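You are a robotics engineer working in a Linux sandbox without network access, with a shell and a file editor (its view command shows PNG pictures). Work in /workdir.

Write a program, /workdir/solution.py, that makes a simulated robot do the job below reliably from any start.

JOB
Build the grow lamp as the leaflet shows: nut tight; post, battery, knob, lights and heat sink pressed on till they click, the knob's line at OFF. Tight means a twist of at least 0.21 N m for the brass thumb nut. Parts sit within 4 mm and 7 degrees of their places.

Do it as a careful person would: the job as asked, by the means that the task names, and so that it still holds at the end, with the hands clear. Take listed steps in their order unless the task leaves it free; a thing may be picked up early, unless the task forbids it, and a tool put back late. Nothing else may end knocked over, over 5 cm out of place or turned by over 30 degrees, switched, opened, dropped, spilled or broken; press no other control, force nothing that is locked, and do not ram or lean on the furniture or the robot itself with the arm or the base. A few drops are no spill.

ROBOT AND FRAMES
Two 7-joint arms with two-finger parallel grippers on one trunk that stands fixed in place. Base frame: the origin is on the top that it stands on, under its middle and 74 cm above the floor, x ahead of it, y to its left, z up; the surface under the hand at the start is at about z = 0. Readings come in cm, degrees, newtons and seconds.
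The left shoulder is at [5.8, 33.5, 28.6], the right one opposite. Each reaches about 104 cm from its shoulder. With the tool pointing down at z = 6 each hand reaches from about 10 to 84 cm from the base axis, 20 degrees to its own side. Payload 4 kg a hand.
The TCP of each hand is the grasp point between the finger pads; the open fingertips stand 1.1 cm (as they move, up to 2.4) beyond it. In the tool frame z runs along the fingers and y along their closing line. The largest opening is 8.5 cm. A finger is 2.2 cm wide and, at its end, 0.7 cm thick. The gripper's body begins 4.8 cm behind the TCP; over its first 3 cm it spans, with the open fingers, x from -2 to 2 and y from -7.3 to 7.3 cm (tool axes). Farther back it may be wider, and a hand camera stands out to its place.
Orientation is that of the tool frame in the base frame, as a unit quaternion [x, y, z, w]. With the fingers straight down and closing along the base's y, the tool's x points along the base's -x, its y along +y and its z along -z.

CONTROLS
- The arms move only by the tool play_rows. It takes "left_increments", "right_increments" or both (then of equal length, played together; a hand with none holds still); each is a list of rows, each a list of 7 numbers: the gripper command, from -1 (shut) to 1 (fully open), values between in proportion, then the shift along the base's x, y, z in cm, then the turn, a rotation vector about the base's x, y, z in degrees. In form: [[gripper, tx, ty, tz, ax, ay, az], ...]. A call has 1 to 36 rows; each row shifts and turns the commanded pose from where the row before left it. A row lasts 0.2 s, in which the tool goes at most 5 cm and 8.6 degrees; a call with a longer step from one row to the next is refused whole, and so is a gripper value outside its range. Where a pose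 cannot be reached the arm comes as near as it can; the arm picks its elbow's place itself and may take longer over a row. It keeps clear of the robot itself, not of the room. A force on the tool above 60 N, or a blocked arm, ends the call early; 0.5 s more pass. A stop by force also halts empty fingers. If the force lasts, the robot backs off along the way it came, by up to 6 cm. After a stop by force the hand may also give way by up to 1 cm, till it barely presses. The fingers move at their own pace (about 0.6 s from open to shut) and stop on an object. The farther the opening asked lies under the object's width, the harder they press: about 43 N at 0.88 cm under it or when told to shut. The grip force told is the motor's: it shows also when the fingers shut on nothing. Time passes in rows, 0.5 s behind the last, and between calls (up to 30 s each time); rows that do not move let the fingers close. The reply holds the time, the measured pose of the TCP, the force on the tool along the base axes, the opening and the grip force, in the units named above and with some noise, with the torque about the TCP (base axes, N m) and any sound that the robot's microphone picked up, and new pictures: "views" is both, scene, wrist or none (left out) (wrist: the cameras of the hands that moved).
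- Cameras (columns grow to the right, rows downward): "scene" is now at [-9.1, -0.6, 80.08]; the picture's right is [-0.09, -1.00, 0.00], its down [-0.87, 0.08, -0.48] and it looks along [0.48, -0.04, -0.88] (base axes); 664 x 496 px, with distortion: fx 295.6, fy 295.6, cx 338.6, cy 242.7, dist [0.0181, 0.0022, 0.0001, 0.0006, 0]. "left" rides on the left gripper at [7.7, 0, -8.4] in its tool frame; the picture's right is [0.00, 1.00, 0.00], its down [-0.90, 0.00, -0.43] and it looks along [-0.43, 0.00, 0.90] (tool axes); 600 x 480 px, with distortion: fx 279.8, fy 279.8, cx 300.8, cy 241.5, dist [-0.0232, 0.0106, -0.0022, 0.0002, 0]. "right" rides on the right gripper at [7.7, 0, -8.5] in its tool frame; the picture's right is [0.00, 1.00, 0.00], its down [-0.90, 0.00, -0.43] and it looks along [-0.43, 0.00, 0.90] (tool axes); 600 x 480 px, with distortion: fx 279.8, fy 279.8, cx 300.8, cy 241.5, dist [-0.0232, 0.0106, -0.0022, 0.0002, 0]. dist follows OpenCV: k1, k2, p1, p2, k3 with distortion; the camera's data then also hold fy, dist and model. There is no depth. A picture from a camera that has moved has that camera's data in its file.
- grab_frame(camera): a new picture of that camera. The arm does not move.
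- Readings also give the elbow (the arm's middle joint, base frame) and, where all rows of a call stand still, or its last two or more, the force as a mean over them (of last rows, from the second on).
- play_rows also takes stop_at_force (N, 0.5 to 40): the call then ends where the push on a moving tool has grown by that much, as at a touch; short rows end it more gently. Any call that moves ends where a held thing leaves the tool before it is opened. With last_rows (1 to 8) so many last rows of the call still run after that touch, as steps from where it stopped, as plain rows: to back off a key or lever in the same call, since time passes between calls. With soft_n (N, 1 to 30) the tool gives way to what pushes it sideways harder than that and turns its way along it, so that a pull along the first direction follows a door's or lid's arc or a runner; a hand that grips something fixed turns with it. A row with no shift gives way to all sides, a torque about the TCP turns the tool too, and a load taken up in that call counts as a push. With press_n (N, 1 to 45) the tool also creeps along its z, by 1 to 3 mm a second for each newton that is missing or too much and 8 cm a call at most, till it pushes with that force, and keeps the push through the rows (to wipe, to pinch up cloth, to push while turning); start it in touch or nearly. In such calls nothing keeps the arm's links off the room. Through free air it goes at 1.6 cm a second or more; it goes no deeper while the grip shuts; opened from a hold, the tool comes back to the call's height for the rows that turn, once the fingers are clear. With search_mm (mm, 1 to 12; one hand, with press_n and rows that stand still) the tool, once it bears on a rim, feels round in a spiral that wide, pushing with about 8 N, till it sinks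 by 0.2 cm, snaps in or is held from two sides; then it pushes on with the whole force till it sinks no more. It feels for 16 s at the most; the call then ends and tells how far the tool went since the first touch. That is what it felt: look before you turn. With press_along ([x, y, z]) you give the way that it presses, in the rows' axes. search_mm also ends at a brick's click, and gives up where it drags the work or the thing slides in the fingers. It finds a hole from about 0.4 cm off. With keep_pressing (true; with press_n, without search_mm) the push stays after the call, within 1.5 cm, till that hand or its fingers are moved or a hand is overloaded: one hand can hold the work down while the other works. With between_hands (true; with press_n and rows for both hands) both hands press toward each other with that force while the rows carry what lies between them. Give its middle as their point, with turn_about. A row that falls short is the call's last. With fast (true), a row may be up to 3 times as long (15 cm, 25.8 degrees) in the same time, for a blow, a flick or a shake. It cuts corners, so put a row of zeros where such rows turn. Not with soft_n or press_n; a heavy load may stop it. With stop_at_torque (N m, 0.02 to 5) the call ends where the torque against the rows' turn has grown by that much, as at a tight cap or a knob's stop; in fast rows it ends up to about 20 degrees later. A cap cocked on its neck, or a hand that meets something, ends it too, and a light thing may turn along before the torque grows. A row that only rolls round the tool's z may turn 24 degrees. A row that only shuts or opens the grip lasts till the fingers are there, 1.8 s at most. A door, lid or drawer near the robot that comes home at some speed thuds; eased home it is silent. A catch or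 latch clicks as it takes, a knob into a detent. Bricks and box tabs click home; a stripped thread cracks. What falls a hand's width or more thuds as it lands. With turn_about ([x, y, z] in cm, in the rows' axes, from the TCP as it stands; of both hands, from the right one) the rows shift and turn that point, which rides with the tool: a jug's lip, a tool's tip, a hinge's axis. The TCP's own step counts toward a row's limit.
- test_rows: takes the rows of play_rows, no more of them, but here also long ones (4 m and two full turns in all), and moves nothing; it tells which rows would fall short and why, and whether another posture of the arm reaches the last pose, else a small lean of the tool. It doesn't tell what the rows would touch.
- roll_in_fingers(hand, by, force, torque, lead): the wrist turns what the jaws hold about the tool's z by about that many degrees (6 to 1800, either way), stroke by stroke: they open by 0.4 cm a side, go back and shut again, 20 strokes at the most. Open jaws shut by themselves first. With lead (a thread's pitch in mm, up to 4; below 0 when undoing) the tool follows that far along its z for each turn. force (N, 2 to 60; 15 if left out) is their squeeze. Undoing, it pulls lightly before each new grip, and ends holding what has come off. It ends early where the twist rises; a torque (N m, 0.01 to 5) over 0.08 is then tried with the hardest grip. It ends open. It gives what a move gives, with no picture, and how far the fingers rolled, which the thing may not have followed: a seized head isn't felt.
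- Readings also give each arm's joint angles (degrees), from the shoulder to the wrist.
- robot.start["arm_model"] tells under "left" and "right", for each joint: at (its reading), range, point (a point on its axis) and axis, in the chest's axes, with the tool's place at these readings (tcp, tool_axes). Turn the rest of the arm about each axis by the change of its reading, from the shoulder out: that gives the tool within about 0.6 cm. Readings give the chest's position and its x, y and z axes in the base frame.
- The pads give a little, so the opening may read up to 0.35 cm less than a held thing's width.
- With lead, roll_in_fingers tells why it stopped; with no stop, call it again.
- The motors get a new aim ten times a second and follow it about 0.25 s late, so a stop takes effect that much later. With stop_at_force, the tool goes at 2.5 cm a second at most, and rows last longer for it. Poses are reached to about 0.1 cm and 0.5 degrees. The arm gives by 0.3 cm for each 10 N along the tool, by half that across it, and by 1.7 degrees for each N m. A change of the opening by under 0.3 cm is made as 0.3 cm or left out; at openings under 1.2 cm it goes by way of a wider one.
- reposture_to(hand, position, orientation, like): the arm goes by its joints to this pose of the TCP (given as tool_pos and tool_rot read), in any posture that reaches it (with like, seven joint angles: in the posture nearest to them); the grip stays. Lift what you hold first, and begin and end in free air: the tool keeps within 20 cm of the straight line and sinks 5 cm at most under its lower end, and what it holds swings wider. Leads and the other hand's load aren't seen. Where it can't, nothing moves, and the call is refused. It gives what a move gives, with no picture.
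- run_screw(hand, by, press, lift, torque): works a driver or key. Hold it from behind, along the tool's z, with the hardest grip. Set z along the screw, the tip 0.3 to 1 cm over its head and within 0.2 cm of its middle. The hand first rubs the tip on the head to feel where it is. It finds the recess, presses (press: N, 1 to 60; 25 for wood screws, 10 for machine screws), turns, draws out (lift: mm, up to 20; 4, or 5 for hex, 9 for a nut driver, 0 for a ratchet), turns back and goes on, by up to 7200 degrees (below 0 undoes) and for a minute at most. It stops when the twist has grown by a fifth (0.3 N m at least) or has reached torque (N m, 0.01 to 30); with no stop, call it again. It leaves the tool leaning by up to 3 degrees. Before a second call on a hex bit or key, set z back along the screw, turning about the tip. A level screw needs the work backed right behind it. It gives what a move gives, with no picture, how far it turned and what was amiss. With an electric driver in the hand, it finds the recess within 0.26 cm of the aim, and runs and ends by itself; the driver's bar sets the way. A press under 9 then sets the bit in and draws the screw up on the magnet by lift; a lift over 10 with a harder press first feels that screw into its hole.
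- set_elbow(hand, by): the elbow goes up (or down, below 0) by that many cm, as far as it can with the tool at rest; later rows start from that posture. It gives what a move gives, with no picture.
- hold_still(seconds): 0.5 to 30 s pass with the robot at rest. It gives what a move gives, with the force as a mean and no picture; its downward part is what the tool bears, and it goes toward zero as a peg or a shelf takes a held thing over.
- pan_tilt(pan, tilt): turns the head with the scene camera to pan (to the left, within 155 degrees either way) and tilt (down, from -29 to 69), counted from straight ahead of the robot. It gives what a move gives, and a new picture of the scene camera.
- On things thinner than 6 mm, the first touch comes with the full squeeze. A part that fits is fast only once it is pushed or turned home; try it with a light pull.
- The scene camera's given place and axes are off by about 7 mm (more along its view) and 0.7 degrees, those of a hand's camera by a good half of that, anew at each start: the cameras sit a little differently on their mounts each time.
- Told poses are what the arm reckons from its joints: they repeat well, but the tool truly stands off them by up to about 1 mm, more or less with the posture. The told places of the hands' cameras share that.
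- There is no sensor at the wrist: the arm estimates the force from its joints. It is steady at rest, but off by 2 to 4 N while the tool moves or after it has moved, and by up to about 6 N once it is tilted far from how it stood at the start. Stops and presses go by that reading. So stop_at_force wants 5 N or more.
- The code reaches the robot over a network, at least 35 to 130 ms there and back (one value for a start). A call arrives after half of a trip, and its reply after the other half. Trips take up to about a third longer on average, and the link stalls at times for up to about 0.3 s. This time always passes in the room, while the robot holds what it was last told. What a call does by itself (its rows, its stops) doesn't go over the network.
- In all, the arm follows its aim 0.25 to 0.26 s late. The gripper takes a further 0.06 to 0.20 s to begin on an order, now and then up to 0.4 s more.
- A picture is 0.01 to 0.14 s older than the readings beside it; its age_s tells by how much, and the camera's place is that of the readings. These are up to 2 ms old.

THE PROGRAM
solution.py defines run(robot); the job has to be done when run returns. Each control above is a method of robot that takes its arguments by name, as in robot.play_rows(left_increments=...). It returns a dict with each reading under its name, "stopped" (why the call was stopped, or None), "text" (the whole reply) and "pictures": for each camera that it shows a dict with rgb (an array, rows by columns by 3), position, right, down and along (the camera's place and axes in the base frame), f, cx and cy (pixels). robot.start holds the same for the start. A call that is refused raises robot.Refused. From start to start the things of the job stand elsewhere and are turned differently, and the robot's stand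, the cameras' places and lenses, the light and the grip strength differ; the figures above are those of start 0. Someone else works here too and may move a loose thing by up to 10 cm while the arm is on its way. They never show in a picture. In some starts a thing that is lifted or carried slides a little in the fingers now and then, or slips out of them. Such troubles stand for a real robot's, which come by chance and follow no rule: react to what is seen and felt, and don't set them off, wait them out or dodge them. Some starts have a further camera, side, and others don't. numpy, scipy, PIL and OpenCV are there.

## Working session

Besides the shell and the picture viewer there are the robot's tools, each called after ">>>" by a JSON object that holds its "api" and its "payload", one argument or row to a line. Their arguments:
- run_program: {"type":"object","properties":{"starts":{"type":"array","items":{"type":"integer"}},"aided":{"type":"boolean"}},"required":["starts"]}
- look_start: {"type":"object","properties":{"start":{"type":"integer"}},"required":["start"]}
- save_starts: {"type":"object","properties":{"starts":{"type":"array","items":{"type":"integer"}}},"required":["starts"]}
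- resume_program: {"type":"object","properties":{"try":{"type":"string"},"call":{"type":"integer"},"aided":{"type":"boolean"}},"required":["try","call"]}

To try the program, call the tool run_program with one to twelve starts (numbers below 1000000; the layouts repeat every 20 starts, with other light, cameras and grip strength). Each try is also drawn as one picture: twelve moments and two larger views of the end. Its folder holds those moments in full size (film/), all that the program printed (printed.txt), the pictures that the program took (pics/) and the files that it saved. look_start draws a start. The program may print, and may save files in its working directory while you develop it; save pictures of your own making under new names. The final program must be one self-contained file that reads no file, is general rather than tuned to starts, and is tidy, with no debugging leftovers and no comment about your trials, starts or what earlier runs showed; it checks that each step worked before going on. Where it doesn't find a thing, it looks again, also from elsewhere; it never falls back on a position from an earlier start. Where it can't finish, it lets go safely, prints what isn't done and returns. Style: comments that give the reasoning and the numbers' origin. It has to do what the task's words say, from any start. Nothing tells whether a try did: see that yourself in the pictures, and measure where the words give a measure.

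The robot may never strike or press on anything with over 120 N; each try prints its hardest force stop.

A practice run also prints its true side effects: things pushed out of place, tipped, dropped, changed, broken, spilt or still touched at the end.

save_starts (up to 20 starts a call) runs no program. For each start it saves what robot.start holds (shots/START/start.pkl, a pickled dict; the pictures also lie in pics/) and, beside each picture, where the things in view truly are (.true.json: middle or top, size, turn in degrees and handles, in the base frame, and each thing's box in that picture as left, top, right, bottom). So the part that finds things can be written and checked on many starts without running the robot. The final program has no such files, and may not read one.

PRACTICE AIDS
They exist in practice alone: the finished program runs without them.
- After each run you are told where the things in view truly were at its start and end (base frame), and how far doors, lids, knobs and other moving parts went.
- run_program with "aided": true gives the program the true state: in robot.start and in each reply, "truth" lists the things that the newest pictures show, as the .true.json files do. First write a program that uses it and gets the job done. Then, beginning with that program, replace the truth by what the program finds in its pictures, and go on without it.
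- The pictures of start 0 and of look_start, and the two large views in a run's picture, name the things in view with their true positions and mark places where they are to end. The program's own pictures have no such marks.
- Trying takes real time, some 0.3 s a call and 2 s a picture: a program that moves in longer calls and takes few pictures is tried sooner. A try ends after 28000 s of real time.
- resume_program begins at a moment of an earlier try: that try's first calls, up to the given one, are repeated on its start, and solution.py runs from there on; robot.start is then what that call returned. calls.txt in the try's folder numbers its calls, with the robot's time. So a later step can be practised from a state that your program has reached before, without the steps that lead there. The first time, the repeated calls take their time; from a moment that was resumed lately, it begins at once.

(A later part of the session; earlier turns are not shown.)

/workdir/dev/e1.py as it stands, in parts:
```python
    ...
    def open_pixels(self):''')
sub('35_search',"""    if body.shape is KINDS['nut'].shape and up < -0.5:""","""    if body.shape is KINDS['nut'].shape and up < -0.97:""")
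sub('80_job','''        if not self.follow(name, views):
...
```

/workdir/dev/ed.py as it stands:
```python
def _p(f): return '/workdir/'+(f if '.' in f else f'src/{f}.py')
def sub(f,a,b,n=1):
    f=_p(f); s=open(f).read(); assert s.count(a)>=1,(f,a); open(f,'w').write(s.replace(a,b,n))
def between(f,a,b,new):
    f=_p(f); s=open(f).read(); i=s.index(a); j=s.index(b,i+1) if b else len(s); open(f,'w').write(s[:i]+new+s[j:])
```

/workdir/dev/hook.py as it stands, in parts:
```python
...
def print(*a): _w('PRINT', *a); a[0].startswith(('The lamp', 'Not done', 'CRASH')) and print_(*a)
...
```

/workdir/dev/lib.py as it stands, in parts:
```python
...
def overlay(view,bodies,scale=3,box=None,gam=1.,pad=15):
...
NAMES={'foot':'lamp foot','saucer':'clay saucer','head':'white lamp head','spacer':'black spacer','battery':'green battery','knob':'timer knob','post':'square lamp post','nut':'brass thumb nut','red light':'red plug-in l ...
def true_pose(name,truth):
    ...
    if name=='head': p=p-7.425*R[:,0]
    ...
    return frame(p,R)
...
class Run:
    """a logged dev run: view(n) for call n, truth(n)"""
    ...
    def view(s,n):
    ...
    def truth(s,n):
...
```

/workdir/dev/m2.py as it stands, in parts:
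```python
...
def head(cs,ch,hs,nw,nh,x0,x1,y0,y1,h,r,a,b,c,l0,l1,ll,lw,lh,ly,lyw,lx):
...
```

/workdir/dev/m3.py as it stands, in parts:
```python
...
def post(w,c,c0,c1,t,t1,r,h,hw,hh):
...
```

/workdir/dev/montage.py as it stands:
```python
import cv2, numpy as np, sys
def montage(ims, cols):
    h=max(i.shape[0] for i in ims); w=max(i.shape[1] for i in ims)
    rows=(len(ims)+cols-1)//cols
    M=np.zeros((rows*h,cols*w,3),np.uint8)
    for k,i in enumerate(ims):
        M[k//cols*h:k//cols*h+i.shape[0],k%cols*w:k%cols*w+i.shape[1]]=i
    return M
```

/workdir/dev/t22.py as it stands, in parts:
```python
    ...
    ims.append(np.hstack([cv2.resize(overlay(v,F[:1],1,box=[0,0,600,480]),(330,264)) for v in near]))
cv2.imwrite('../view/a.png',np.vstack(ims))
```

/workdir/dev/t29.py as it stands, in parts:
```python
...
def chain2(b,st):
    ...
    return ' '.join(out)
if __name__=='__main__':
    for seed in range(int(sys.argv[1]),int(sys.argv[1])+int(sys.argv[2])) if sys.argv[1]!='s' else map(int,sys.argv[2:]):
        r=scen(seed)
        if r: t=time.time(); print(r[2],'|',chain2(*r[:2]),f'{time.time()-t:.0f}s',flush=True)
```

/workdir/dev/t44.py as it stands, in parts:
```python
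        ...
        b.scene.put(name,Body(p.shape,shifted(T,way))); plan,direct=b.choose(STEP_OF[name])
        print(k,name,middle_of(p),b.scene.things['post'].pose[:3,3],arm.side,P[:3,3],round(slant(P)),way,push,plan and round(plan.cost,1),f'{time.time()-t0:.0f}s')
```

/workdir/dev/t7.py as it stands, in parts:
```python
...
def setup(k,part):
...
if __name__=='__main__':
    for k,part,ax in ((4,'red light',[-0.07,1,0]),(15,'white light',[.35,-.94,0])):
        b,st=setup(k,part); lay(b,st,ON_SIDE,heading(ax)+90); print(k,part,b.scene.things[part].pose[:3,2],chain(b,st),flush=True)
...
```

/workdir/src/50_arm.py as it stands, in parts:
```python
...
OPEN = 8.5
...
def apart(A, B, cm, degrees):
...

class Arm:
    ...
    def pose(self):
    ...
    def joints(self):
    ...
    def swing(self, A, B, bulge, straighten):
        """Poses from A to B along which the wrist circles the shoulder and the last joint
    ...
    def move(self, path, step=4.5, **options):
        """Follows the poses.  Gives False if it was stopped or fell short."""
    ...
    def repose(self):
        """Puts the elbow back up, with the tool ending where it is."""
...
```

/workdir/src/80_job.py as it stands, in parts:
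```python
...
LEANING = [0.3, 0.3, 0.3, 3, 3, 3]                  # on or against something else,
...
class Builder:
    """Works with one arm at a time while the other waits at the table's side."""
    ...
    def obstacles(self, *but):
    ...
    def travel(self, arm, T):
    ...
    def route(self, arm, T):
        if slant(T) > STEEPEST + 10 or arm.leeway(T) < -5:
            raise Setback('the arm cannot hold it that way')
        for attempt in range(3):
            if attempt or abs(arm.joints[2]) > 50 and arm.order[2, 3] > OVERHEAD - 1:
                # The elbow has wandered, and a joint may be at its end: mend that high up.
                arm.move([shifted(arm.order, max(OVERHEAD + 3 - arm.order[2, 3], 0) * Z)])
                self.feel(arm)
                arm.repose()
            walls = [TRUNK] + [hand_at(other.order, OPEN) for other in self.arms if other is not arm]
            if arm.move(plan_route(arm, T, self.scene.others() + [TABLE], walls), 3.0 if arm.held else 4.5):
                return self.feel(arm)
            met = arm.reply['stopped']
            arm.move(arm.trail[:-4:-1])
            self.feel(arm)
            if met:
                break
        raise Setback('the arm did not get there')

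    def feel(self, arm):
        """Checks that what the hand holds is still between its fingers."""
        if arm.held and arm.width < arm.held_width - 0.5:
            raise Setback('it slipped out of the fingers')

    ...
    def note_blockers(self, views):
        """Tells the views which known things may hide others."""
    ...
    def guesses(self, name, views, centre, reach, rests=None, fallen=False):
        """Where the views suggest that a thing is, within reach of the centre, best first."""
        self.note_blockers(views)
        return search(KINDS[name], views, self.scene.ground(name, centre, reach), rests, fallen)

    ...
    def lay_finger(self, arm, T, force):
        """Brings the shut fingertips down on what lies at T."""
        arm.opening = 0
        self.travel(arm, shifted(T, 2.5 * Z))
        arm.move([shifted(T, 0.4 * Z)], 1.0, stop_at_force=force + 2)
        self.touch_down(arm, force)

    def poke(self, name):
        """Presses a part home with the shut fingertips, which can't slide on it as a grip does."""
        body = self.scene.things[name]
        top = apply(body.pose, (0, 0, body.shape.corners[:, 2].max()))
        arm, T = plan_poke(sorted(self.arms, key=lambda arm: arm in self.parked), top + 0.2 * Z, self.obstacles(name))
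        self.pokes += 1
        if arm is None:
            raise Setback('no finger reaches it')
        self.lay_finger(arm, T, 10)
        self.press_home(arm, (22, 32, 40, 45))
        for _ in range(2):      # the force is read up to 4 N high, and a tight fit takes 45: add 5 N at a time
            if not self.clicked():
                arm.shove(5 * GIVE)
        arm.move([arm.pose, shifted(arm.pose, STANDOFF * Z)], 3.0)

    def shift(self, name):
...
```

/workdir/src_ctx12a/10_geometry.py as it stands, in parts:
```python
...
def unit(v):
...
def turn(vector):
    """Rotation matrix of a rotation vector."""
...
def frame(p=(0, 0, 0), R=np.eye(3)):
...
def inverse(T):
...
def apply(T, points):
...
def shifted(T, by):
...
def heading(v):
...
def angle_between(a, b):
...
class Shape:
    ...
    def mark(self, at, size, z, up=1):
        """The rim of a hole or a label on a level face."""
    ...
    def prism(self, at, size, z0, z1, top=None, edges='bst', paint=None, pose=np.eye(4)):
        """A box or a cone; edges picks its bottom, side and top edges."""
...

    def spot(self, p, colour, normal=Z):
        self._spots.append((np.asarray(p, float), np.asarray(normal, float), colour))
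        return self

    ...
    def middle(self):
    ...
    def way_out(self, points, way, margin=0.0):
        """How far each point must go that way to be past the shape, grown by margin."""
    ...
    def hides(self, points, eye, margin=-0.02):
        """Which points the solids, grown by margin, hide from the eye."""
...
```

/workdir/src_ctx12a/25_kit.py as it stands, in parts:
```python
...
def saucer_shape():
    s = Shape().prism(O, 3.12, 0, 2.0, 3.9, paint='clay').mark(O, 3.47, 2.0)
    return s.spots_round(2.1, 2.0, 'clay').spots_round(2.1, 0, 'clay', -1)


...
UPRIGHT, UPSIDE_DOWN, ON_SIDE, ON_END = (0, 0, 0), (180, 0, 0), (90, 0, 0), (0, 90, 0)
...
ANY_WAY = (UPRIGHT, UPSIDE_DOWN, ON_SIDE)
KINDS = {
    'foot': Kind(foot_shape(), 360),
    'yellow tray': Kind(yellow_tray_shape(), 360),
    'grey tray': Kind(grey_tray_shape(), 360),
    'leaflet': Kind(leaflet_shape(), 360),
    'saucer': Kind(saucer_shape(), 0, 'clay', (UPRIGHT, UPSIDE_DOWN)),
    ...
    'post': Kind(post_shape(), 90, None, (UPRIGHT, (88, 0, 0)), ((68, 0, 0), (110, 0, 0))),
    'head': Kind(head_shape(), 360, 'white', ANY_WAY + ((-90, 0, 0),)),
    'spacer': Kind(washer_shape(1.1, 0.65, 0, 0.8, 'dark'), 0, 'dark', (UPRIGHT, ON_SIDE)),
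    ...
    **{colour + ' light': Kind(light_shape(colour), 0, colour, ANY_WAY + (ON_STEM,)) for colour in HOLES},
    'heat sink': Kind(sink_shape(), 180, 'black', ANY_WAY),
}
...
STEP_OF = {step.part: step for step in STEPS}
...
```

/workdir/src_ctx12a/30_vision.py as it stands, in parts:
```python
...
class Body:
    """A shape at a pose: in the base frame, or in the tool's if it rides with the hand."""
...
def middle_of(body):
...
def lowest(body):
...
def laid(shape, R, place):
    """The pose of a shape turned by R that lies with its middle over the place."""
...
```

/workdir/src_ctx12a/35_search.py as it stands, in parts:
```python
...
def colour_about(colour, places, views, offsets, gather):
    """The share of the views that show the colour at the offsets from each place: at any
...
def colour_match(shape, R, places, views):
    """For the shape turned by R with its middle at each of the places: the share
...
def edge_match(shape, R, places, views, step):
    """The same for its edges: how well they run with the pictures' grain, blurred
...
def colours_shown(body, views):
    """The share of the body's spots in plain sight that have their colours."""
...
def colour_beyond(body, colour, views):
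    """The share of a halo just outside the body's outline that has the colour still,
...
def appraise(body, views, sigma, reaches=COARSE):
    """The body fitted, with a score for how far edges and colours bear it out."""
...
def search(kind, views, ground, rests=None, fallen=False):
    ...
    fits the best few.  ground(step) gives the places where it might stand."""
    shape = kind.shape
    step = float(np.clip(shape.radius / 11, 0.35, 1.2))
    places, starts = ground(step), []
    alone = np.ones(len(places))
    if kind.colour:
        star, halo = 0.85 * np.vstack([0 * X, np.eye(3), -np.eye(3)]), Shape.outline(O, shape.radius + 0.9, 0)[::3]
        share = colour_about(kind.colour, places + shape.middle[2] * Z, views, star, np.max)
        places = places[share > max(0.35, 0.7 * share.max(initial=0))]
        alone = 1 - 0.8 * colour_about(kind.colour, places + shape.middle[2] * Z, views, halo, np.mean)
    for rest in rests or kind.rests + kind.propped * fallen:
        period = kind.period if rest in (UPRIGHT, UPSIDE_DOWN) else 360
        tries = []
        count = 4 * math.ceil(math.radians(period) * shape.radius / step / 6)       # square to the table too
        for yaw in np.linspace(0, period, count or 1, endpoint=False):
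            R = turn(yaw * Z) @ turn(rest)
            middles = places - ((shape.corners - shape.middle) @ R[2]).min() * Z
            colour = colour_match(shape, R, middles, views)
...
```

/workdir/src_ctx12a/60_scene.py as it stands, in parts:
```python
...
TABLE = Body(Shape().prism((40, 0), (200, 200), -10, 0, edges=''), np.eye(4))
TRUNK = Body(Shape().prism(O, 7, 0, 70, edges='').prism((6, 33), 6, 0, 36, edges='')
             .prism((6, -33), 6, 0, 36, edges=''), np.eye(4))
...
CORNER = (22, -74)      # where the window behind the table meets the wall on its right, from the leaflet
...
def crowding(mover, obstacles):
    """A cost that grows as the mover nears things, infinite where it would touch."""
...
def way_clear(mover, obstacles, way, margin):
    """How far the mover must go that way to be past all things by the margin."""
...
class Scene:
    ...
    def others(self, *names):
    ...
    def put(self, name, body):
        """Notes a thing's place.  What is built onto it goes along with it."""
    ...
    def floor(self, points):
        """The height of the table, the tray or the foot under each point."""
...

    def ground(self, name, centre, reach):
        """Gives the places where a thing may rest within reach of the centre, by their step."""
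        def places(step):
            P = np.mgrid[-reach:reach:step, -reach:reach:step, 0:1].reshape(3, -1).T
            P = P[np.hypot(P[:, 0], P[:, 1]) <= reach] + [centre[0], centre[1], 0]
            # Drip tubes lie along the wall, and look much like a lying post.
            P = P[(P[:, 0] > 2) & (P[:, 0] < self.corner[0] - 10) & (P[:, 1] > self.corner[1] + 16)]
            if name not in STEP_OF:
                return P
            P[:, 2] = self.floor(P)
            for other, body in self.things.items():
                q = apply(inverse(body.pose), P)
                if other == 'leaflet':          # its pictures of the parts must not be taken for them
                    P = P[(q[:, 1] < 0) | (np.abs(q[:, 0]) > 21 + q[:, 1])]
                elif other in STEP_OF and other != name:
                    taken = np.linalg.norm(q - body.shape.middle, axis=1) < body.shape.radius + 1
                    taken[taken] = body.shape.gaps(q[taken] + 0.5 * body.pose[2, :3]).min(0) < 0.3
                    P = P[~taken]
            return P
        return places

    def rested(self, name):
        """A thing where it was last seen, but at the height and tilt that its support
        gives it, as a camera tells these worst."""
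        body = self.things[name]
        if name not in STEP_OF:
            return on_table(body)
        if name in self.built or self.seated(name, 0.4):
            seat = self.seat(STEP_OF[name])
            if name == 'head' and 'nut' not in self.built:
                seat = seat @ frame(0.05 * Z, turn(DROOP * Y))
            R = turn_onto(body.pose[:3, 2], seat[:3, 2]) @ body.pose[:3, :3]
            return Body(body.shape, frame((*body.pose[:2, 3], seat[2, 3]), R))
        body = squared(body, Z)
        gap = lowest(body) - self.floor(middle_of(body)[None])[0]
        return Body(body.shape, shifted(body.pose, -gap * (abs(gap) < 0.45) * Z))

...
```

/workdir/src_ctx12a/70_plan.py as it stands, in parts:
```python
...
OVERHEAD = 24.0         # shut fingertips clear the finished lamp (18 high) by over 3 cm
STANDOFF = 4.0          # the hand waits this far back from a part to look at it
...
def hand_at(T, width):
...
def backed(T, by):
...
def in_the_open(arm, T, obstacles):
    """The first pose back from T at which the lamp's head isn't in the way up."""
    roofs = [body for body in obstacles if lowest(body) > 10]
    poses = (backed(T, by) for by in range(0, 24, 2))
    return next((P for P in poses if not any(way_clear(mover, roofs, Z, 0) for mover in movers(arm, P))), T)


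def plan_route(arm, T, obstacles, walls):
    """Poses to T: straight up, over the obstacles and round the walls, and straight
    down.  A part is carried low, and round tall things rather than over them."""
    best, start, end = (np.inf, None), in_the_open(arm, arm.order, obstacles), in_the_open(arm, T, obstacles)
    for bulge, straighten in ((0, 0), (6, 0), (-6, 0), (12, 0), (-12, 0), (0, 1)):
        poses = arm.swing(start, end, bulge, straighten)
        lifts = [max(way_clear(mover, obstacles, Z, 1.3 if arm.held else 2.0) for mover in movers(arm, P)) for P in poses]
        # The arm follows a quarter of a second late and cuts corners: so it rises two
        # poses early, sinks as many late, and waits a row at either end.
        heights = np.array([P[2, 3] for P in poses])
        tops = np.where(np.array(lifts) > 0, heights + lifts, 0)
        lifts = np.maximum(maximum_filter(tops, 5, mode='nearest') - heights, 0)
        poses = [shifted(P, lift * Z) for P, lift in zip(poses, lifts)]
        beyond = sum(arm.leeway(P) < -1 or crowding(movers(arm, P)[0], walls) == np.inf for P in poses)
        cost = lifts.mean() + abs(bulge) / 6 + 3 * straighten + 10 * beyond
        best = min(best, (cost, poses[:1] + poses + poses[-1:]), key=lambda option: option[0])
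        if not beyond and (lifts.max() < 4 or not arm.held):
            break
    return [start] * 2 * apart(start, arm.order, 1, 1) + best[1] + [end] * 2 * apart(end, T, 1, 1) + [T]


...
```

View /workdir/view/a.png

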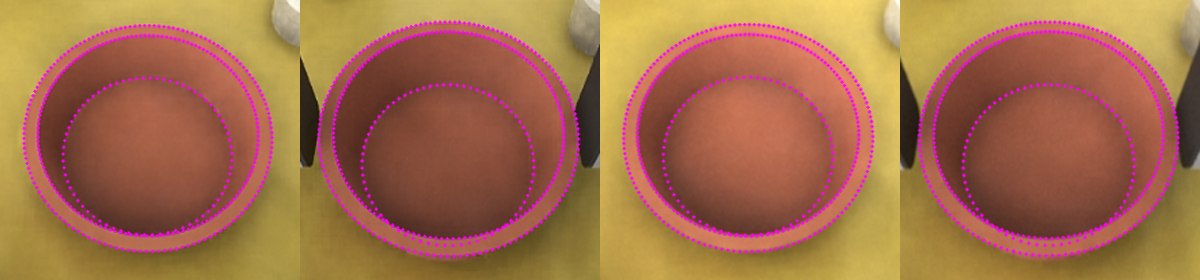

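```bash
cd /workdir/dev; python - <<'E'
from ed import *
sub('10_geometry','''    def spot(self, p, colour, normal=Z):
''','''    def hollowed(self):
        """Takes the last cone out of the one before it, which leaves a floor and a ring of staves."""
        (outer, out), (inner, into) = self.solids[-2:]
        self.solids[-2:] = [(outer, np.r_[out[:-2], -into[-1], out[-1]])]
        for n, d, m, e in zip(outer[:-2], out, inner, into):
            cuts = [turn(angle * Z) @ unit(n * [1, 1, 0]) for angle in (101, -101)]
            self.solids.append((np.vstack([n, -m, *cuts, Z, -Z]), np.r_[d, -e, 0, 0, out[-2:]]))
        return self

    def spot(self, p, colour, normal=Z):
''')
sub('25_kit','''paint='clay').mark(O, 3.47, 2.0)
    return s.spots_round''','''paint='clay').prism(O, 2.92, 0.38, 2.0, 3.47, edges='').hollowed()
    return s.mark(O, 3.47, 2.0).spots_round''')
between('60_scene','    def ground(self','            for other, body in self.things.items():\n                q =','''    def tops(self, name, points, margin=0.0):
        """The points, lifted onto each other part that is over them or within the margin of that."""
        lifted = [np.zeros((0, 3))]
        for other, body in self.things.items():
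            if other in STEP_OF and other != name:
                P = points[np.hypot(*(points - middle_of(body))[:, :2].T) < body.shape.radius + margin]
                rise = body.shape.way_out(apply(inverse(body.pose), P), body.pose[2, :3], margin) - margin
                lifted.append((P + np.outer(rise, Z))[rise > 0])
        return np.vstack(lifted)

    def ground(self, name, centre, reach, fallen=False):
        """Gives the places where a thing may rest within reach of the centre, by their step.
        One that fell may also be on another part, and a long one may stand out over it."""
        def places(step):
            P = np.mgrid[-reach:reach:step, -reach:reach:step, 0:1].reshape(3, -1).T
            P = P[np.hypot(P[:, 0], P[:, 1]) <= reach] + [centre[0], centre[1], 0]
            # Drip tubes lie along the wall, and look much like a lying post.
            P = P[(P[:, 0] > 2) & (P[:, 0] < self.corner[0] - 10) & (P[:, 1] > self.corner[1] + 16)]
            if name not in STEP_OF:
                return P
            P[:, 2] = self.floor(P)
            if fallen:
                P = np.vstack([P, self.tops(name, P, 0.6 * max(KINDS[name].shape.radius - 2, 0))])
''')
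sub('60_scene','''        gap = lowest(body) - self.floor(middle_of(body)[None])[0]
''','''        under = middle_of(body)[None] * [1, 1, 0]
        gap = min(lowest(body) - np.r_[self.floor(under), self.tops(name, under)[:, 2]], key=abs)
''')
sub('80_job',"self.scene.ground(name, centre, reach), rests, fallen)","self.scene.ground(name, centre, reach, fallen), rests, fallen)")
sub('70_plan',"way_clear(mover, roofs, Z, 0) for","way_clear(mover, roofs, Z, 0.7) for")
sub('70_plan','''    best, start, end = (np.inf, None), in_the_open(arm, arm.order, obstacles), in_the_open(arm, T, obstacles)
''','''    best = (np.inf, None)
''')
sub('70_plan',"arm.swing(start, end, bulge, straighten)","arm.swing(arm.order, T, bulge, straighten)")
sub('70_plan',"    return [start] * 2 * apart(start, arm.order, 1, 1) + best[1] + [end] * 2 * apart(end, T, 1, 1) + [T]\n","    return best[1] + [T]\n")
between('80_job',"        for attempt in range(3):\n            if attempt or","            met = arm.reply",'''        obstacles = self.scene.others() + [TABLE]
        for attempt in range(3):
            self.creep(arm, in_the_open(arm, arm.order, obstacles))
            if attempt or abs(arm.joints[2]) > 50 and arm.order[2, 3] > OVERHEAD - 1:
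                # The elbow has wandered, and a joint may be at its end: mend that high up.
                arm.move([shifted(arm.order, max(OVERHEAD + 3 - arm.order[2, 3], 0) * Z)])
                self.feel(arm)
                arm.repose()
            walls = [TRUNK] + [hand_at(other.order, OPEN) for other in self.arms if other is not arm]
            if arm.move(plan_route(arm, in_the_open(arm, T, obstacles), obstacles, walls), 3.0 if arm.held else 4.5):
                if self.creep(arm, T):
                    return
                break
''')
sub('80_job','''    def feel(self, arm):
''','''    def creep(self, arm, T):
        """Goes slowly, and only till it touches anything, as it must beside the lamp's head."""
        there = not apart(arm.order, T, 1.5, 10) or arm.move([T], 1.0, stop_at_force=12)
        self.feel(arm)
        return there

    def feel(self, arm):
''')
sub('80_job',"        self.travel(arm, shifted(T, 2.5 * Z))\n","        self.travel(arm, backed(T, 2.5))\n")
sub('80_job',"        arm.move([arm.pose, shifted(arm.pose, STANDOFF * Z)], 3.0)\n","        arm.move([arm.pose, backed(arm.pose, STANDOFF)], 3.0)\n")
E
sed -n '/def ground/,/return places/p' ../src/60_scene.py | tail -14; cat > t47.py <<'E'
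"""t47.py run part calls... : fallen search on logged views, true scene otherwise"""
from lib import *
import time
R=Run(sys.argv[1]); name=sys.argv[2]; ns=[int(a) for a in sys.argv[3:]]; truth=R.truth(ns[-1])
class Rb: pass
rb=Rb(); rb.start=R.L[0][2]; b=Builder(rb)
for n in NAMES:
    if n!=name and NAMES[n] in truth: b.scene.put(n,Body(KINDS[n].shape,true_pose(n,truth)))
t=truth[NAMES[name]]; t0=time.time()
g=b.guesses(name,[R.view(n) for n in ns],np.array(t['centre'])+[4,-6,0],22,fallen=True)
print(t['centre'],t['yaw'],t['tilt'],f'{time.time()-t0:.0f}s'); 
for x in g[:4]: print('  ',middle_of(x),'y%.0f t%.0f s%.2f'%(heading(x.pose[:3,0]),angle_between(x.pose[:3,2],Z),x.score))
E
python t47.py 047_start211 'heat sink' 287 289 291; python - <<'E'
from lib import *
print([n for n in sorted(Run('047_start211').files) if 585<n<612])
E
```

```text
                return P
            P[:, 2] = self.floor(P)
            if fallen:
                P = np.vstack([P, self.tops(name, P, 0.6 * max(KINDS[name].shape.radius - 2, 0))])
            for other, body in self.things.items():
                q = apply(inverse(body.pose), P)
                if other == 'leaflet':          # its pictures of the parts must not be taken for them
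                    P = P[(q[:, 1] < 0) | (np.abs(q[:, 0]) > 21 + q[:, 1])]
                elif other in STEP_OF and other != name:
                    taken = np.linalg.norm(q - body.shape.middle, axis=1) < body.shape.radius + 1
                    taken[taken] = body.shape.gaps(q[taken] + 0.5 * body.pose[2, :3]).min(0) < 0.3
                    P = P[~taken]
            return P
        return places
[22.6, -7.7, 4.4] -26.0 0 21s
   [22.7  -7.79  4.39] y154 t0 s0.52
   [22.78 -9.08  4.99] y-25 t91 s0.35
   [23.25 -7.08  5.54] y-8 t90 s0.32
   [22.76 -8.09  5.48] y179 t89 s0.32
[587, 596, 598, 600, 602, 604, 606, 608, 610]
```

```bash
cd /workdir/dev; python - <<'E'
from ed import *
sub('80_job',"""            self.creep(arm, in_the_open(arm, arm.order, obstacles))
""","""            if not self.creep(arm, in_the_open(arm, arm.order, obstacles)):
                continue
""")
E
cat > t48.py <<'E'
"""t48.py seed count : parts in or on the saucer; which plan comes first"""
from t7 import *
def scen(seed):
    rng=np.random.default_rng(seed); k=int(rng.integers(20)); name=('battery','knob','spacer','nut','red light','white light','heat sink','saucer')[seed%8]
    b,st=setup(k,'heat sink' if name=='saucer' else name); b.scene.corner=b.scene.things['leaflet'].pose[:2,3]+CORNER; b.shifts=[]
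    for a in b.arms: a.corner=b.scene.corner
    sa=b.scene.things['saucer']; st=STEP_OF[name]; kind=KINDS[name]
    if name=='saucer':
        b.scene.built.remove('saucer'); b.scene.put(name,Body(sa.shape,shifted(sa.pose,[.3,.2,.3]))); return b,st,f'{seed} L{k} saucer'
    rest=UPRIGHT if name in ('heat sink','battery') else kind.rests[int(rng.integers(len(kind.rests)))]
    for i in range(300):
        d=rng.normal(0,1.3,2); at=np.r_[sa.pose[:2,3]+d,3.2 if name=='heat sink' else 1.58]
        body=Body(kind.shape,laid(kind.shape,turn(rng.uniform(0,360)*Z)@turn(rest),at)); b.scene.put(name,body)
        if np.hypot(*d)<3 and crowding(Body(body.shape,shifted(body.pose,.12*Z)),b.obstacles(name))<np.inf: return b,st,f'{seed} L{k} {name} {tuple(rest)} r{np.hypot(*d):.1f}'
from t29 import chain2
if __name__=='__main__':
  for seed in range(int(sys.argv[1]),int(sys.argv[1])+int(sys.argv[2])):
    r=scen(seed)
    if r: t=time.time(); print(r[2],'|',chain2(*r[:2]),f'{time.time()-t:.0f}s',flush=True)
E
(timeout 500 python t48.py 0 24 > /tmp/a.txt &); python t47.py 047_start211 'heat sink' 596 598 600;  timeout 420 python t48.py 24 24 > /tmp/b.txt; sleep 30; cat /tmp/a.txt /tmp/b.txt | sort -k3,3 -s
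```

```text
[24.9, -4.4, 3.6] -29.0 36 16s
   [27.75 -2.25  3.54] y151 t90 s0.37
   [26.79 -4.55  3.73] y171 t91 s0.36
   [28.07 -3.19  6.37] y-44 t90 s0.34
   [26.89 -4.39  5.37] y127 t90 s0.34
6 L8 heat sink (0, 0, 0) r1.7 | l45>45c8 20s
14 L3 heat sink (0, 0, 0) r2.4 | DRAG45 r30>30c4 16s
22 L15 heat sink (0, 0, 0) r2.3 | DRAG30 l30>30c6 14s
30 L2 heat sink (0, 0, 0) r1.6 | DRAG45 r45>45c7 l0>0c1 31s
38 L4 heat sink (0, 0, 0) r0.4 | DRAG45 DRAG45 r10>10c3 39s
46 L10 heat sink (0, 0, 0) r1.6 | l45>45c7 l0>0c1 11s
7 L18 saucer | r45>45c8 r45>45c7 104s
15 L18 saucer | r45>45c8 r45>45c7 101s
23 L0 saucer | r45>45c8 r45>45c7 85s
31 L10 saucer | r45>45c7 r45>45c7 108s
39 L19 saucer | r45>45c7 r45>45c7 105s
47 L1 saucer | r45>45c7 r45>45c6 92s
```

```bash
cd /workdir/dev; python - <<'E'
from ed import *
sub('25_kit',"'black', ANY_WAY),","'black', ANY_WAY, ((35, 0, 0), (0, 12, 0))),")
sub('25_kit',"ANY_WAY + ((-90, 0, 0),)),","ANY_WAY + ((-90, 0, 0),), ((35, 0, 0), (-35, 0, 0))),")
E
sed -i 's/else 1.58\]/else 1.72]/' t48.py; sed -i "s/    r=scen(seed)/    r=scen(seed) if seed%8<6 else None/" t48.py
(timeout 540 python t48.py 0 24 > /tmp/a.txt &); python t47.py 047_start211 'heat sink' 596 598 600; python t47.py 047_start211 'heat sink' 287 289 291;  timeout 470 python t48.py 24 24 > /tmp/b.txt; sleep 10; cat /tmp/a.txt /tmp/b.txt | sort -k3,3 -s
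```

```text
[24.9, -4.4, 3.6] -29.0 36 23s
   [27.75 -2.25  3.54] y151 t90 s0.37
   [26.79 -4.55  3.73] y171 t91 s0.36
   [28.07 -3.19  6.37] y-44 t90 s0.34
   [26.89 -4.39  5.37] y127 t90 s0.34
[22.6, -7.7, 4.4] -26.0 0 29s
   [22.7  -7.79  4.39] y154 t0 s0.52
   [22.83 -8.46  5.52] y-20 t12 s0.43
   [23.42 -6.66  4.13] y-30 t12 s0.39
   [22.47 -9.04  5.  ] y163 t35 s0.37
0 L17 battery (0, 0, 0) r0.1 | r0>0c2 1s
1 L9 knob (180, 0, 0) r1.2 | l30>30c8 l45>45c8 l30>30c4 l0>0c1 38s
25 L10 knob (0, 0, 0) r0.7 | r0>0c4 11s
3 L16 nut (0, 0, 0) r0.7 | DRAG30 l30>30c7 l0>0c1 81s
27 L0 nut (90, 0, 0) r1.6 | DRAG45 l45>45c7 r15>45c4 r0>0c1 126s
4 L14 red light (59, 0, 0) r2.1 | DRAG30 r39>30c6 l47>45c7 l0>0c1 205s
28 L13 red light (59, 0, 0) r0.3 | DRAG30 DRAG10 r16>15c2 r45>45c6 r0>0c1 247s
2 L16 spacer (0, 0, 0) r0.9 | l30>30c10 l0>0c2 4s
26 L17 spacer (0, 0, 0) r1.8 | NOFINGER 32s
```

```bash
cd /workdir/dev; python - <<'E'
from ed import *
between('10_geometry','    def gaps(self, points):','    def hides(self','''    @cached_property
    def faces(self):
        """The normals and offsets of all solids' faces, and where each solid's begin."""
        normals, offsets = (np.concatenate(column) for column in zip(*self.solids))
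        return normals, offsets[:, None], np.cumsum([0] + [len(d) for _, d in self.solids[:-1]])

    def gaps(self, points):
        """How far each point is outside each solid (at least), below 0 inside."""
        n, d, firsts = self.faces
        return np.maximum.reduceat(n @ points.T - d, firsts)

    def way_out(self, points, way, margin=0.0):
        """How far each point must go that way to be past the shape, grown by margin."""
        n, d, firsts = self.faces
        slope = n @ way[:, None]
        slope[np.abs(slope) < 1e-6] = 1e-6
        cross = (d + margin - n @ points.T) / slope
        enter = np.maximum.reduceat(np.where(slope < 0, cross, -np.inf), firsts)
        leave = np.minimum.reduceat(np.where(slope > 0, cross, np.inf), firsts)
        return np.where(enter < leave, leave, 0).max(0, initial=0)

''')
E
timeout 100 python t29.py 0 8; python - <<'E'
from lib import *
R=Run('047_start211'); ns=[596,598,600]; truth=R.truth(600); name='heat sink'
class Rb: pass
rb=Rb(); rb.start=R.L[0][2]; b=Builder(rb)
for n in NAMES:
    if n!=name and NAMES[n] in truth: b.scene.put(n,Body(KINDS[n].shape,true_pose(n,truth)))
t=truth[NAMES[name]]; print(t); vs=[R.view(n) for n in ns]; b.note_blockers(vs); sh=KINDS[name].shape; out=[]
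for roll in (36,-36):
    Rr=turn(t['yaw']*Z)@turn(roll*X); o=appraise(Body(sh,frame(np.array(t['centre'])-Rr@sh.middle,Rr)),vs,LEANING); print(roll,middle_of(o),o.score,lowest(o),colours_shown(o,vs),colour_beyond(o,'black',vs)); out.append(o)
o=max(out,key=score_of)
cv2.imwrite('../view/a.png',np.hstack([cv2.resize(overlay(v,[o],330,gam=.6,pad=30),(360,330)) for v in vs]))
E
```

```text
0 L17 red light (90, 0, 0) [ 28. -10.   1.] | r47>45c8 r0>0c1 3s
1 L9 spacer (90, 0, 0) [16. 32.  2.] | l33>30c6 l45>15c5 r0>0c2 6s
2 L16 knob (0, 0, 0) [30. 22.  1.] | r10>10c2 2s
3 L16 saucer (0, 0, 0) [33.  5.  1.] | l0>0c1 0s
4 L14 heat sink (90, 0, 0) [ 31. -33.   3.] | DRAG0 DRAG0 DRAG20 DRAG0 DRAG0 DRAG0 ENDLESS 12s
5 L13 blue light (0, 0, 0) [ 27. -17.   1.] | l10>10c2 2s
6 L8 spacer (90, 0, 0) [32. 33.  2.] | l15>0c1 l45>15c5 l0>0c2 4s
7 L18 nut (90, 0, 0) [28.  1.  3.] | r30>30c6 l21>45c4 l0>0c1 22s
{'name': 'black heat sink', 'centre': [24.9, -4.4, 3.6], 'size': [12.3, 4.7, 2.4], 'yaw': -29.0, 'tilt': 36, 'foot_top_z': [1.2, 5.9]}
36 [24.69 -4.49  3.32] 0.6237678763630164 0.6954939995349914 1.0 0.30831343
-36 [24.9  -4.45  3.58] 0.6951321101479948 1.1554554564608561 0.9005623747918509 0.2969991
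```

View /workdir/view/a.png

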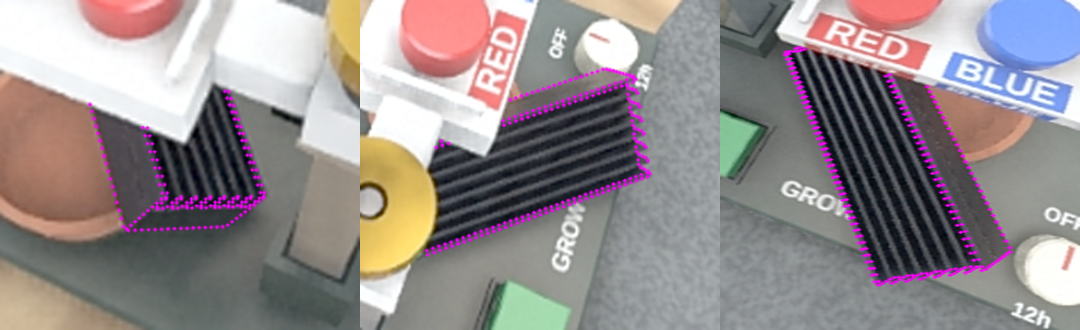

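```bash
cd /workdir/dev; python - <<'E'
from lib import *
R=Run('047_start211'); ns=[596,598,600]; truth=R.truth(600); name='heat sink'
class Rb: pass
rb=Rb(); rb.start=R.L[0][2]; b=Builder(rb)
for n in NAMES:
    if n!=name and NAMES[n] in truth: b.scene.put(n,Body(KINDS[n].shape,true_pose(n,truth)))
t=truth[NAMES[name]]; vs=[R.view(n) for n in ns]; b.note_blockers(vs); shape=KINDS[name].shape
c=np.array(t['centre']); step=float(np.clip(shape.radius / 11, 0.35, 1.2))
P=b.scene.ground(name,c+[4,-6,0],22,True)(step); k=np.argsort(np.linalg.norm(P-[c[0],c[1],1.2],axis=1))[:3]; print(P[k])
star=0.85*np.vstack([0*X,np.eye(3),-np.eye(3)]); share=colour_about('black',P+shape.middle[2]*Z,vs,star,np.max); print('share',share[k],share.max())
Rr=turn(-29*Z)@turn(-35*X); m=P-((shape.corners-shape.middle)@Rr[2]).min()*Z
col=colour_match(shape,Rr,m,vs); e=edge_match(shape,Rr,m,vs,step); print('col',col[k],col.max(),'edge',e[k],e.max())
E
```

```text
[[25.15 -4.41  1.2 ]
 [24.54 -4.41  1.2 ]
 [25.15 -3.81  1.2 ]]
share [0.63 0.63 0.63] 0.9375
col [0.53 0.51 0.61] 0.6252884042674097 edge [0.27 0.24 0.18] 0.2704504246020135
```

```bash
cd /workdir/dev; python - <<'E'
from ed import *
sub('35_search',"""        places = places[share > max(0.35, 0.7 * share.max(initial=0))]
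""","""        places = places[share > max(0.35, (0.5 if fallen else 0.7) * share.max(initial=0))]     # the lamp may hide it
""")
E
python t47.py 047_start211 'heat sink' 596 598 600 & python t47.py 047_start211 'heat sink' 287 289 291; wait; cat t35.py | head -30; cat t36.py; cat resume.py
```

```text
[24.9, -4.4, 3.6] -29.0 36 25s
   [24.9  -4.45  3.51] y151 t35 s0.54
   [24.57 -4.54  3.28] y-29 t12 s0.48
   [22.57 -4.47  3.24] y151 t90 s0.44
   [24.94 -4.53  3.77] y149 t12 s0.44
[22.6, -7.7, 4.4] -26.0 0 29s
   [22.7  -7.79  4.39] y154 t0 s0.52
   [22.83 -8.46  5.52] y-20 t12 s0.43
   [23.42 -6.66  4.13] y-30 t12 s0.39
   [23.67 -5.54  4.5 ] y158 t0 s0.37
"""where dropped parts came to rest"""
from t7 import *
import re
out=[]
for d in sorted(sum((glob.glob(f'/workdir/runs/{a}_*/log.pkl') for a in sys.argv[1:]),[])):
    run=d.split('/')[-2]; L=pickle.load(open(d,'rb')); txt=open(d[:-3]+'txt').read()
    for m in re.finditer(r'\[(\d+) \d+\] PRINT ([a-z ]+): it slipped',txt):
        n,name=int(m[1]),m[2]; s=re.search(r'\[(\d+) \d+\] search '+name,txt[m.end():])
        if not s: continue
        k=int(s[1]); tr={}; fresh=0
        for i,(mm,kk,r) in enumerate(L[:k+1]):
            for x in r.get('truth') or []:
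                tr[x['name']]=x
                if x['name']==NAMES[name]: fresh=i
        t=tr[NAMES[name]]; q=apply(inverse(true_pose('foot',tr)),t['centre']); ds=np.linalg.norm(np.array(t['centre'][:2])-tr[NAMES['saucer']]['centre'][:2])
        where='SAUCER' if ds<3 and name!='saucer' else 'foot' if abs(q[0])<11.5 and abs(q[1])<7 else ''
        print(run.replace('_start',':'),k,name,t['centre'],t['tilt'],where,'' if fresh>n+2 else 'UNSEEN','' if f'] INJECTED again {name}' in txt[max(0,m.start()-250):m.start()] else 'nat',end=' ; ')
        if fresh>n+2: out.append((run,k,name))
pickle.dump(out,open('/tmp/drops.pkl','wb')); print(len(out))
"""far search over all logged drops: rank of the true place, score, tilt"""
from t7 import *
D=pickle.load(open('/tmp/drops.pkl','rb'))
def scene_at(run,n,name):
    R=Run(run); tr=R.truth(n); rb=Rb(); rb.start=R.L[0][2]; b=Builder.__new__(Builder); b.arms=[Arm(rb,s) for s in ('right','left')]; b.scene=sc=Scene(); b.failed=[]; b.parked=set(); b.detours=0
    for k in NAMES:
        if NAMES[k] in tr and k!=name: sc.things[k]=Body(KINDS[k].shape,true_pose(k,tr))
    for kn in (sc,*b.arms): kn.corner=sc.things['leaflet'].pose[:2,3]+CORNER
    for st in STEPS:
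        if st.part==name: break
        sc.built.append(st.part)
    return R,b,st,tr[NAMES[name]]
if __name__=='__main__':
  for i in range(int(sys.argv[1]),len(D),int(sys.argv[2])) if sys.argv[1]!='s' else map(int,sys.argv[2:]):
    run,n,name=D[i]; t0=time.time(); R,b,st,t=scene_at(run,n,name); c=np.array(t['centre'])
    if c[2]<0: continue
    views=[R.view(k) for k in sorted(k for k in R.files if k<=n)[-3:]]
    F=b.guesses(name,views,c+[3,2,0],22,fallen=True); places=[]; hit=None; other=0
    for f in F:
        m=middle_of(f)
        if all(np.linalg.norm(m-p)>3 for p in places):
            places.append(m)
            if np.linalg.norm(m-c)<1.5: hit=hit or (len(places),f)
            else: other=max(other,f.score)
    if hit:
        f=hit[1]; tl=angle_between(f.pose[:3,2],Z); dt=min(abs(tl-t['tilt']),abs(180-tl-t['tilt']) if name=='spacer' else 999)
        ok=hit[0]==1 and dt<8 and np.linalg.norm(middle_of(f)-c)<.5 and f.score>.55
        print(i,'ok' if ok else 'BAD',name,f"r{hit[0]} s{f.score:.2f}/{other:.2f} t{tl:.0f}/{t['tilt']} d{np.linalg.norm(middle_of(f)-c):.1f} {time.time()-t0:.0f}s",flush=True)
        pickle.dump(f.pose,open(f'/tmp/drop_{i}.pkl','wb'))
    else: print(i,'MISS',run,n,name,c,t['tilt'],f'{other:.2f}',flush=True)

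# ==== resume (development only): rebuilds the builder at a logged moment and completes one step
import glob as _gl, re as _re
def _true_pose(name, t):
    R = turn(t['yaw'] * Z); p = np.r_[t['centre'][:2], t['foot_top_z'][0]]
    if name == 'head': p = p - 7.425 * R[:, 0]
    if name == 'leaflet': p = p - 9.65 * R[:, 1]
    return frame(p, R)
def _run(robot):
    now = robot.start; best = None
    for run, n, name in _pk.load(open('/workdir/dev/resume.pkl', 'rb')):
        L = _pk.load(open(f'/workdir/runs/{run}/log.pkl', 'rb'))
        d = sum(np.linalg.norm(np.subtract(L[n][2][s + '_tool_pos'], now[s + '_tool_pos'])) for s in ('left', 'right'))
        if best is None or d < best[0]: best = (d, run, n, name, L)
    d, run, n, name, L = best; _w('RESUME', run, n, name, d)
    robot.start = L[0][2]; b = Builder(robot); REC = _pk.load(open(f'/workdir/runs/{run}/rec.pkl', 'rb')); txt = open(f'/workdir/runs/{run}/log.txt').read()
    for m, k, r in L[:n + 1]:
        for t in r.get('truth') or []: _ST['truth'][t['name']] = t; _ST['stamp'][t['name']] = -1
    for k, tn in _TN.items(): b.scene.things[k] = Body(KINDS[k].shape, _true_pose(k, _ST['truth'][tn]))
    for kn in (b.scene, *b.arms): kn.corner = b.scene.things['leaflet'].pose[:2, 3] + CORNER
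    for a in b.arms:
        r = [r for r in REC if r['side'] == a.side][-1]; a.correction, a.told_mount, a.mounts_read = r['corr'], r['mount'], 20
        a.gains = np.float32(_re.search(r'gains %s \[(.*?)\]' % a.side, txt)[1].split()); a.reply = now; a.order = a.pose
        if not apart(a.pose, a.rest, 2, 10): b.parked.add(a)
    for st in STEPS:
        if st.part == name: break
        b.scene.built.append(st.part)
    recover = b.recover
    def first(step): b.recover = recover; b.fell = True; b.locate(name)
    b.recover = first
    try: b.complete(st); print('The lamp: step done')
    except Setback as e: print('Not done', e)
```

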